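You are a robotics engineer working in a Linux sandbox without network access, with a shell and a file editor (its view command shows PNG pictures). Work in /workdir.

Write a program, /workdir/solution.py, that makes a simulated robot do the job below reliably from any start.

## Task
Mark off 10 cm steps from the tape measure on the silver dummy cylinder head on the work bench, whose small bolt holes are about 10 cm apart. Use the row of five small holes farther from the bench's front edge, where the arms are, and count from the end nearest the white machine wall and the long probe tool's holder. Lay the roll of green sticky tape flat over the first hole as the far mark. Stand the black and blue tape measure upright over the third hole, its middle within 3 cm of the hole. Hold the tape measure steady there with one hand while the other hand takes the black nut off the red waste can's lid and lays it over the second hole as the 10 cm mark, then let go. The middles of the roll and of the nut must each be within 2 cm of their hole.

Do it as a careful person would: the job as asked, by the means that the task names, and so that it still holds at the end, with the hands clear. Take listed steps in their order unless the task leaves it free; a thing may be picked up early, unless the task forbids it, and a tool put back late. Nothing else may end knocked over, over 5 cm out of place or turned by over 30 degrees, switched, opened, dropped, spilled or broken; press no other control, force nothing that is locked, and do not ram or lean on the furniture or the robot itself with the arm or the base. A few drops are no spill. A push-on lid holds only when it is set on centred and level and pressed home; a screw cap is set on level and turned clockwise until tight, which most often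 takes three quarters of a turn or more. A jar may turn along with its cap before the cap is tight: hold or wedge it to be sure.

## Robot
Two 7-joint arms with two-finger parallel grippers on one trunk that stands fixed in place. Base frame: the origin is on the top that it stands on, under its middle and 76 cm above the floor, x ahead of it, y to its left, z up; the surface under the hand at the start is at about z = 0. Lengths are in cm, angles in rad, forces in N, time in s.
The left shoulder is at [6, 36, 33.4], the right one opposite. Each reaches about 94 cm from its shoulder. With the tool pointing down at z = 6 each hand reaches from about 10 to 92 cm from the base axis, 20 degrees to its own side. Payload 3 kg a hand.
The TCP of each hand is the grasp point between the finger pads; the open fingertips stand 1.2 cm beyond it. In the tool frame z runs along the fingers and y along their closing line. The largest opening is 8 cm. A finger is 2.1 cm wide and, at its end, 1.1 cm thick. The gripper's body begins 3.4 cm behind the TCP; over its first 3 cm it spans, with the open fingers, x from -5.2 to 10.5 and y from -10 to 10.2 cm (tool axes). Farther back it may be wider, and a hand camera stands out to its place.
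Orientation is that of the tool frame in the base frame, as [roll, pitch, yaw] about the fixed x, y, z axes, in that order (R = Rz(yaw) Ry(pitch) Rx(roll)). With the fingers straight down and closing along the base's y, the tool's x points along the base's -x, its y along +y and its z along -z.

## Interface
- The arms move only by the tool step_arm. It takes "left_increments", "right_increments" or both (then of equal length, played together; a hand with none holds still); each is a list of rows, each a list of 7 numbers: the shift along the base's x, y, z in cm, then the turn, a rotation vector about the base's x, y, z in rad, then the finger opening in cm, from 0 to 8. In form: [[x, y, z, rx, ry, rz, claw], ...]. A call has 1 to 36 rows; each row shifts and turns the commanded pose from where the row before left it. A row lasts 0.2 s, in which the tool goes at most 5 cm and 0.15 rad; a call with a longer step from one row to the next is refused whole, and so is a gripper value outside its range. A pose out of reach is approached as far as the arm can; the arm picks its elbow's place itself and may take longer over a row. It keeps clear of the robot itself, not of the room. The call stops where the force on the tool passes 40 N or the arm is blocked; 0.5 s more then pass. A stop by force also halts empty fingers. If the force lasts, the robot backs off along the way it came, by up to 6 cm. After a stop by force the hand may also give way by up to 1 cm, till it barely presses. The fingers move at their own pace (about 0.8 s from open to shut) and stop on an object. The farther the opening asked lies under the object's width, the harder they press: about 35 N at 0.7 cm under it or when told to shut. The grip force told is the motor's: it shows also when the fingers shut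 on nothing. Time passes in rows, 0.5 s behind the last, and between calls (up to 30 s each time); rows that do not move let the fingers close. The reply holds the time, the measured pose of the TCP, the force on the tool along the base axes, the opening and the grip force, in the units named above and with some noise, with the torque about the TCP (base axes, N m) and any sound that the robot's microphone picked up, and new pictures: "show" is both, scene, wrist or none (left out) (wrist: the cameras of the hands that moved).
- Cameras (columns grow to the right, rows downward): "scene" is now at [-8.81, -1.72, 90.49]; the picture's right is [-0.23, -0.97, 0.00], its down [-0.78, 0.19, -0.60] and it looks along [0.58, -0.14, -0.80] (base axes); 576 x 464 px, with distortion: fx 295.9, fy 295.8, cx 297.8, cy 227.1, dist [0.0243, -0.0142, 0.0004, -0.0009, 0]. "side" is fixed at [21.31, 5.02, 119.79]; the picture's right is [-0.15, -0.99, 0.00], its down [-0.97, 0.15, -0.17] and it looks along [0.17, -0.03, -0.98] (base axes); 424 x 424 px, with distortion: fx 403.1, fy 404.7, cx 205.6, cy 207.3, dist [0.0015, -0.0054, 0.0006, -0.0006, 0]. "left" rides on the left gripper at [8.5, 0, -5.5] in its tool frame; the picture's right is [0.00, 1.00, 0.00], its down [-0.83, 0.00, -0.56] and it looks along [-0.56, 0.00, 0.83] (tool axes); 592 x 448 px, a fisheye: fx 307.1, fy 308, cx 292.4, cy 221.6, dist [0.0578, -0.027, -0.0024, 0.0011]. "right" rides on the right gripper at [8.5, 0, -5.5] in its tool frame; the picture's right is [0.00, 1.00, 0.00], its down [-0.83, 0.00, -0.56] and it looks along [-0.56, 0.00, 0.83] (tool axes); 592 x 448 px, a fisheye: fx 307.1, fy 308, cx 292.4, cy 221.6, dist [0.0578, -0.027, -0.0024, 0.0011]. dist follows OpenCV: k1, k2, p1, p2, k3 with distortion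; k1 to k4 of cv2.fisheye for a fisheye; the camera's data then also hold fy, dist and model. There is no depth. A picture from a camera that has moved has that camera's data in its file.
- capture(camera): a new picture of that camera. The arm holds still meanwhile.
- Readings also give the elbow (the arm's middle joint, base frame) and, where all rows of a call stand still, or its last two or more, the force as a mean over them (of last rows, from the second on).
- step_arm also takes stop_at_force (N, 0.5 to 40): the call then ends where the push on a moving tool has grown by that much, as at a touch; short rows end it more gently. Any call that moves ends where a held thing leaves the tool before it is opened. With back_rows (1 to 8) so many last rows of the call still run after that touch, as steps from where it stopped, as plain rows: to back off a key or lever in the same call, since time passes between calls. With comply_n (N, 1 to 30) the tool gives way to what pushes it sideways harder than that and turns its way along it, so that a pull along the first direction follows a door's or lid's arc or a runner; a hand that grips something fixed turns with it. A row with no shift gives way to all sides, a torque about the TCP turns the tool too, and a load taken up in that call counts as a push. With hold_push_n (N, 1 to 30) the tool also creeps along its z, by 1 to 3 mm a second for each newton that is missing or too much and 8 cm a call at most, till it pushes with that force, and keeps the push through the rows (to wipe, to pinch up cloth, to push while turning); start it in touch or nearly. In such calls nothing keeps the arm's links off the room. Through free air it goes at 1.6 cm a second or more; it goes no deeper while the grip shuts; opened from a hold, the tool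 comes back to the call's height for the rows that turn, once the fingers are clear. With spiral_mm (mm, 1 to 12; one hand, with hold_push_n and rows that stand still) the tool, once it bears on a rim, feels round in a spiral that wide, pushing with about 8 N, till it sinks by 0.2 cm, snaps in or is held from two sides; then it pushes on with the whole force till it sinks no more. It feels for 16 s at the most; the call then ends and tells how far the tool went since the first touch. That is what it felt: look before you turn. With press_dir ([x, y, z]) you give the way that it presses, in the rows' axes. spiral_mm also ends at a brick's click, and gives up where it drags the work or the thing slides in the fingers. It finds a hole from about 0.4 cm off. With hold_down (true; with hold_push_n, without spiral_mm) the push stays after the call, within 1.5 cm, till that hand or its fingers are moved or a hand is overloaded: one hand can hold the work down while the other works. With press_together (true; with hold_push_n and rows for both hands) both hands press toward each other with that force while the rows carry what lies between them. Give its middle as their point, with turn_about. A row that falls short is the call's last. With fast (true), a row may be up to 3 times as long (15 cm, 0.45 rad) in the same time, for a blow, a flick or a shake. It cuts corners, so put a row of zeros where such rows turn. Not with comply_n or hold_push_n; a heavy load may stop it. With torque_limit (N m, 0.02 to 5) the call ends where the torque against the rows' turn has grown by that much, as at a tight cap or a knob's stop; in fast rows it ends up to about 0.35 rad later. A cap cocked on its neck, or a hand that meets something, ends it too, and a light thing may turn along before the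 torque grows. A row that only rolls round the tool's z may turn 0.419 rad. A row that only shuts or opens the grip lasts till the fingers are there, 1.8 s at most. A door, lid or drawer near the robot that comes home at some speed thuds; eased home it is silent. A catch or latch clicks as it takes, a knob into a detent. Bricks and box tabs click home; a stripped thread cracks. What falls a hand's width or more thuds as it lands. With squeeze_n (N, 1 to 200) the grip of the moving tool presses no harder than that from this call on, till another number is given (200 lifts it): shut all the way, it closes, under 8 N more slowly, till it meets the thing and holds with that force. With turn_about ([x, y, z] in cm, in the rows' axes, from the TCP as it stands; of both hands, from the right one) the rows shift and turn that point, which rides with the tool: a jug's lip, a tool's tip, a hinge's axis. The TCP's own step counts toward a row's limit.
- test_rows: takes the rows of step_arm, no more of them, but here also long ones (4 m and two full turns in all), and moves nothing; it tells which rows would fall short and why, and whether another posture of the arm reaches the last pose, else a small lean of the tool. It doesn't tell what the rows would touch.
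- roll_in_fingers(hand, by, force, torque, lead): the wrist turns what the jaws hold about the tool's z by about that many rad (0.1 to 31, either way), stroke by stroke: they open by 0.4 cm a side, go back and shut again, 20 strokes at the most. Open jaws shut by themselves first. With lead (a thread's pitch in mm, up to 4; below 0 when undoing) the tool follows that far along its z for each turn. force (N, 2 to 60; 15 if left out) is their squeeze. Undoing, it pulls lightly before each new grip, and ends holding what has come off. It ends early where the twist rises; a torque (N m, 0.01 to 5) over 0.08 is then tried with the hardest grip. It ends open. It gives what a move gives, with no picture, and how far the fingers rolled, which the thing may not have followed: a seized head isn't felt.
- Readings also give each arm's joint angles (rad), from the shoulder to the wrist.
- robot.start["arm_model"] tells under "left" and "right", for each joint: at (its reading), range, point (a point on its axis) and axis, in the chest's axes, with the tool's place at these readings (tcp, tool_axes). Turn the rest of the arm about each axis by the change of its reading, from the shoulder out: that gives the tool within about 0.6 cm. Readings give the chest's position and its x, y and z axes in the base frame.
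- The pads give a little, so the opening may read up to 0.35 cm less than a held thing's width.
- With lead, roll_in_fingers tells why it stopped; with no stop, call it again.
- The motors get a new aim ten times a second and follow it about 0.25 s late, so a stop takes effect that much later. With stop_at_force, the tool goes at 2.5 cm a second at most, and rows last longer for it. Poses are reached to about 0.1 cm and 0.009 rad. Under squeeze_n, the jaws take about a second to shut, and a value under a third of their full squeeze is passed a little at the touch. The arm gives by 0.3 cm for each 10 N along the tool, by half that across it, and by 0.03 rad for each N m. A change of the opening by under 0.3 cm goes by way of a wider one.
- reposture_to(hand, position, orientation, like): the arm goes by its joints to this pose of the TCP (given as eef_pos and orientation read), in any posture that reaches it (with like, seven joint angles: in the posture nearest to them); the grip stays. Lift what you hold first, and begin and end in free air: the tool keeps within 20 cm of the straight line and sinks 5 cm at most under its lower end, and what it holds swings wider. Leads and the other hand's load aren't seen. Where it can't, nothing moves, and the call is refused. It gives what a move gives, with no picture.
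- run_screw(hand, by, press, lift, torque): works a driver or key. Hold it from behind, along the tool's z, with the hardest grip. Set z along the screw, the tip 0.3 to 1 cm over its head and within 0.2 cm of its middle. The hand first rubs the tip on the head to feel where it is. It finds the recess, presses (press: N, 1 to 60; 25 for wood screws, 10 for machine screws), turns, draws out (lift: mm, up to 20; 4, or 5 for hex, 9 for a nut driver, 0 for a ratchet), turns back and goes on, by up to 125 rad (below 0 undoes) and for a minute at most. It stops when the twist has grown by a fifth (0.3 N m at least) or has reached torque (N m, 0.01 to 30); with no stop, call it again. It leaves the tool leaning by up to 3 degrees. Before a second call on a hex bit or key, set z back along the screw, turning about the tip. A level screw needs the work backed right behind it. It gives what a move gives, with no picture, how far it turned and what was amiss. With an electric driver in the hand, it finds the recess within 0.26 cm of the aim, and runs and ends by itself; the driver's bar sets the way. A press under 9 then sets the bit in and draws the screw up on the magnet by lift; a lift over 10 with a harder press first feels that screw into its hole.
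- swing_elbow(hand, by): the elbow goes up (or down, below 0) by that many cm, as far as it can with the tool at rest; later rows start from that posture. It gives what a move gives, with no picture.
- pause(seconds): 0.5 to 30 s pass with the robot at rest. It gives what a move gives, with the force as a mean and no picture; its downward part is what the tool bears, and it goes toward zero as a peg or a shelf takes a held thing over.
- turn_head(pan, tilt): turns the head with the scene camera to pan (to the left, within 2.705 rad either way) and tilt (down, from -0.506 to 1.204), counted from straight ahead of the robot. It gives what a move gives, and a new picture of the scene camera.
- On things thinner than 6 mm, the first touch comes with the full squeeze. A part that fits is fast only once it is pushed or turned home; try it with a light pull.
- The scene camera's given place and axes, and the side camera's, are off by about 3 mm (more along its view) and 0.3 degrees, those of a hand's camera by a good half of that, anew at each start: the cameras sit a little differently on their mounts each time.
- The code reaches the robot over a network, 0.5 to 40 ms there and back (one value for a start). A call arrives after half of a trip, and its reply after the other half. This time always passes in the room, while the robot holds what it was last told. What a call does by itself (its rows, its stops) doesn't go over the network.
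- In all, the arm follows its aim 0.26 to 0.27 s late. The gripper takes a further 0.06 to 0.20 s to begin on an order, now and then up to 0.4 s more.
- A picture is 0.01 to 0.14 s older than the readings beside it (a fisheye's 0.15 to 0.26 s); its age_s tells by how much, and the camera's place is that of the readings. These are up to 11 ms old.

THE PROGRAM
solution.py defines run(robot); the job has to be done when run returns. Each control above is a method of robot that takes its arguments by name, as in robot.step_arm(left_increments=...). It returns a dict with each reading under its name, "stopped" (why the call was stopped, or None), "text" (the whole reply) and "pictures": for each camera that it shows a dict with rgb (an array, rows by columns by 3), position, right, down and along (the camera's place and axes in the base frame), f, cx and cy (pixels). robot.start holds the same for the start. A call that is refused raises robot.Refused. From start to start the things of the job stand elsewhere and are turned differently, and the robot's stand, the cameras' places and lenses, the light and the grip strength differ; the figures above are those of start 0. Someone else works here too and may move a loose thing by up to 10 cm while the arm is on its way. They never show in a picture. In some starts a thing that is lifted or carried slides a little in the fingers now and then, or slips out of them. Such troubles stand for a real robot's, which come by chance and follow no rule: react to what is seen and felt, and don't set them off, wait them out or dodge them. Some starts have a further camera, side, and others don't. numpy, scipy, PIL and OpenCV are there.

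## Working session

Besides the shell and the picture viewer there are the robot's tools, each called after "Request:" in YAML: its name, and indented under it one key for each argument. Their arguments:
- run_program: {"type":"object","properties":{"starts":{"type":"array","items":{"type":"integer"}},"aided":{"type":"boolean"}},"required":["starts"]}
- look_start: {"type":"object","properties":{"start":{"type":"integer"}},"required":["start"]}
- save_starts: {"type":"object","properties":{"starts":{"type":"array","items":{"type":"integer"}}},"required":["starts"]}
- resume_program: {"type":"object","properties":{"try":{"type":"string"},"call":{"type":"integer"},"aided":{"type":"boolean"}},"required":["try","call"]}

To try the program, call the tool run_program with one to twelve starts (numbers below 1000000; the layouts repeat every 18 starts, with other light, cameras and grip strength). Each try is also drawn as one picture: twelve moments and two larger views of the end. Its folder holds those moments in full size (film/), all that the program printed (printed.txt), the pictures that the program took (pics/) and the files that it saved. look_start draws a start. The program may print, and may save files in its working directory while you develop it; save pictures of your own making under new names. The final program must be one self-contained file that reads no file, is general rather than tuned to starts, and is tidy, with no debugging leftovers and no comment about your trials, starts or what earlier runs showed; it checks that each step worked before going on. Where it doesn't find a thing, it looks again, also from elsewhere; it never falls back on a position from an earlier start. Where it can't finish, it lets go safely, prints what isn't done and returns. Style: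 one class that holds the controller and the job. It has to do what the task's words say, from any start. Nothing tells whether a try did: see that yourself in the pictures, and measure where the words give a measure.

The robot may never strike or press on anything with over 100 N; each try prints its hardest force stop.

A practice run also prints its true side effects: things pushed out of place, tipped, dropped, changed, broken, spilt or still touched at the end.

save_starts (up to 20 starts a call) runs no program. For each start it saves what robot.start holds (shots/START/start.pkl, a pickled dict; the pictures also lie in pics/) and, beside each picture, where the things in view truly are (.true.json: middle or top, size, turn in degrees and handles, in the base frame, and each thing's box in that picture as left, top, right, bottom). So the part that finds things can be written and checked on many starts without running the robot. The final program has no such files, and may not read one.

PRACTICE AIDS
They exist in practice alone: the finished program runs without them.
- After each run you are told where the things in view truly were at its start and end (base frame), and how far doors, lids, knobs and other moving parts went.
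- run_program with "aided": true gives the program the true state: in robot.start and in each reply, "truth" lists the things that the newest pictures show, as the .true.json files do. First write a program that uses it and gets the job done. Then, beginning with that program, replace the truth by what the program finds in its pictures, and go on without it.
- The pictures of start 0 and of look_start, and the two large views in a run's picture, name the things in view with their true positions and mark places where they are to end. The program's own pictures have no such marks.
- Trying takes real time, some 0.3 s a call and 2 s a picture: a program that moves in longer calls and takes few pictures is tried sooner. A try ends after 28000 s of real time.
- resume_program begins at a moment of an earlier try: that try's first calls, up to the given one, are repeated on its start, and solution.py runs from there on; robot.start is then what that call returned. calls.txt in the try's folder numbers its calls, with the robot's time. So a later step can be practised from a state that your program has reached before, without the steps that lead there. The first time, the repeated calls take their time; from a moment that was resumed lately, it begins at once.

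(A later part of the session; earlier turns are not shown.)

View /workdir/v/end024.png

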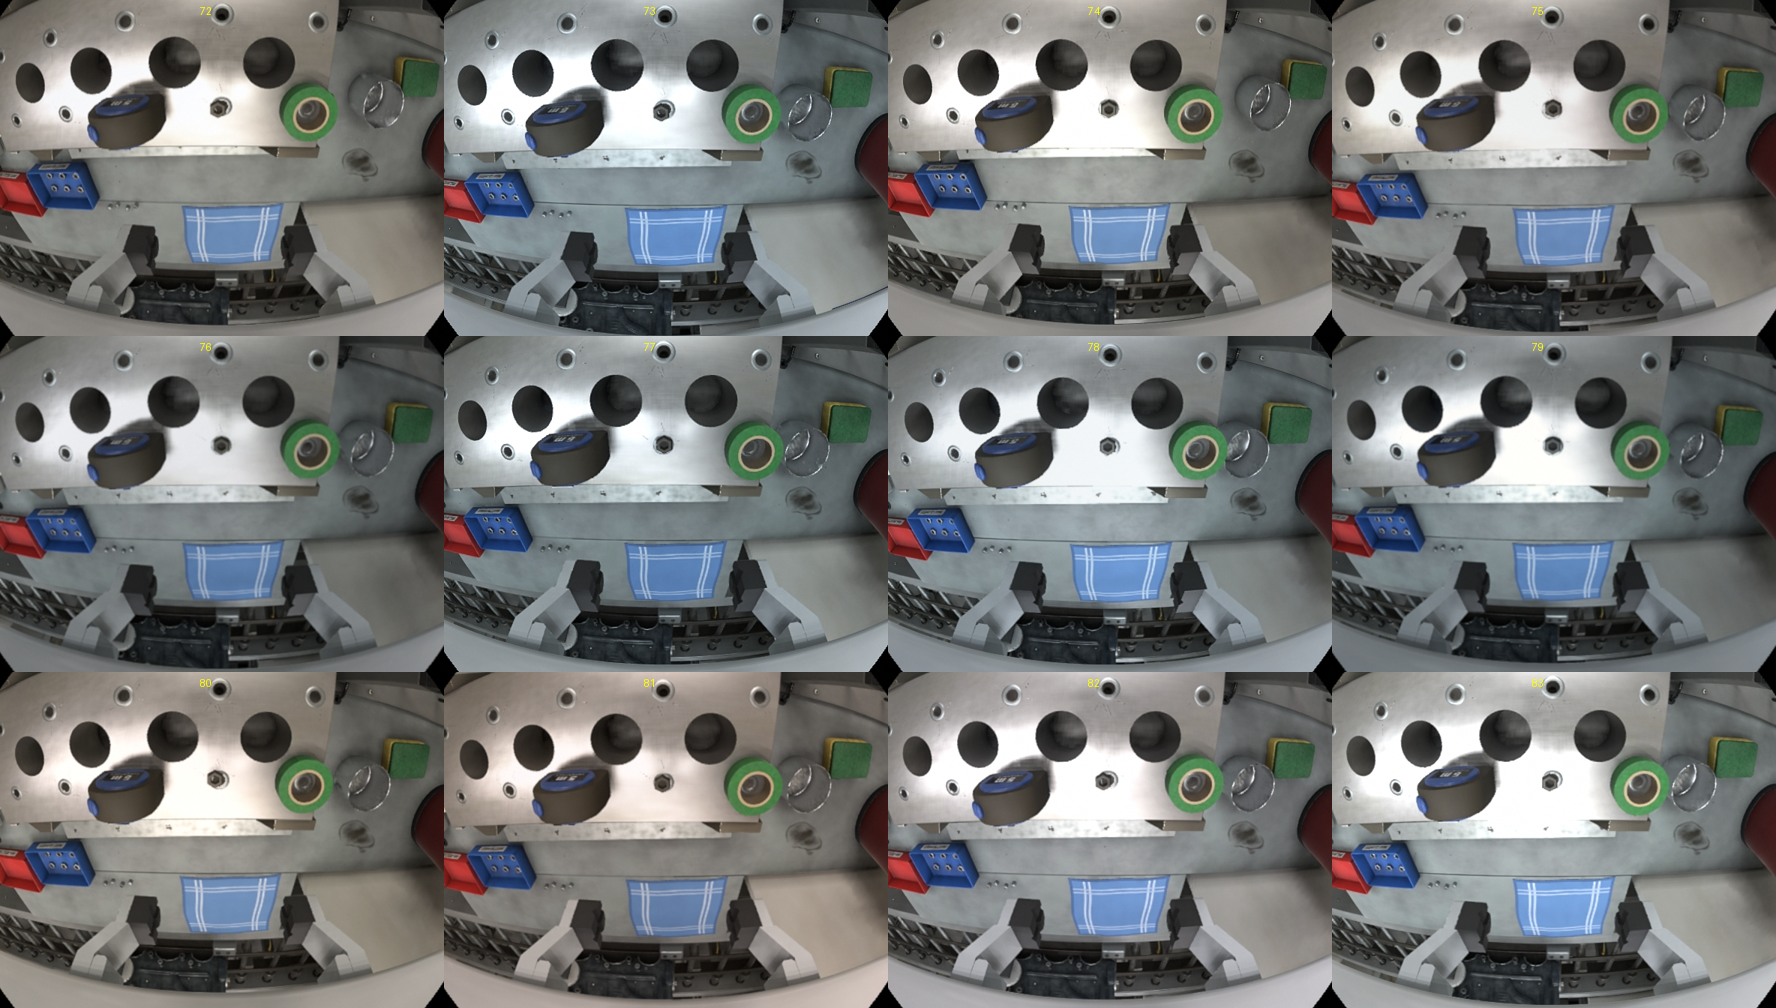

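```bash
cd /workdir && python3 - <<'E'
import glob
from PIL import Image, ImageDraw
W,H=444,336
m=Image.new('RGB',(W*4,H*3))
for i,s in enumerate(range(72,84)):
    f=sorted(glob.glob(f'runs/024_start{s}/pics/*left.png'))[-1]
    im=Image.open(f).convert('RGB').resize((W,H)); ImageDraw.Draw(im).text((200,5),str(s),fill=(255,0,0))
    m.paste(im,(i%4*W,i//4*H))
m.save('v/hold024.png')
E
grep -n -E "open\(|pickle|truth|json|os\.|sys\." solution.py; cmp solution.py runs/024_start83/solution.py && echo "solution.py is the tested file"
```

```text
solution.py is the tested file
```

View /workdir/v/hold024.png

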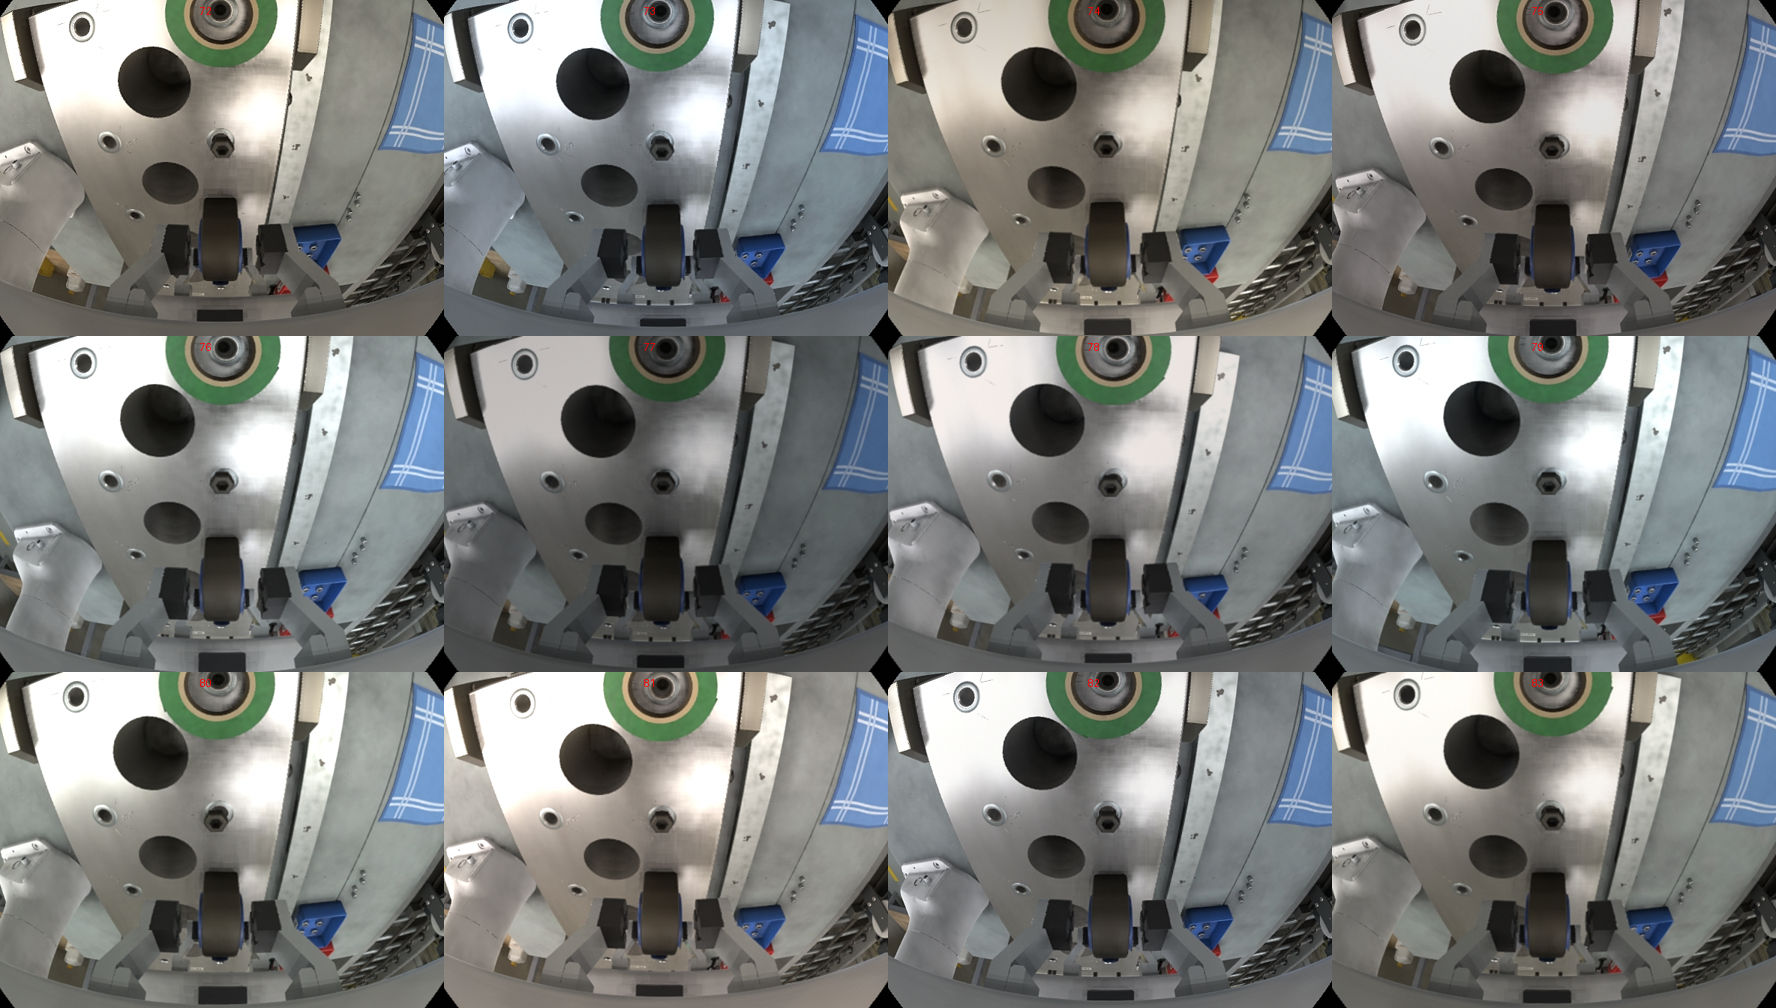

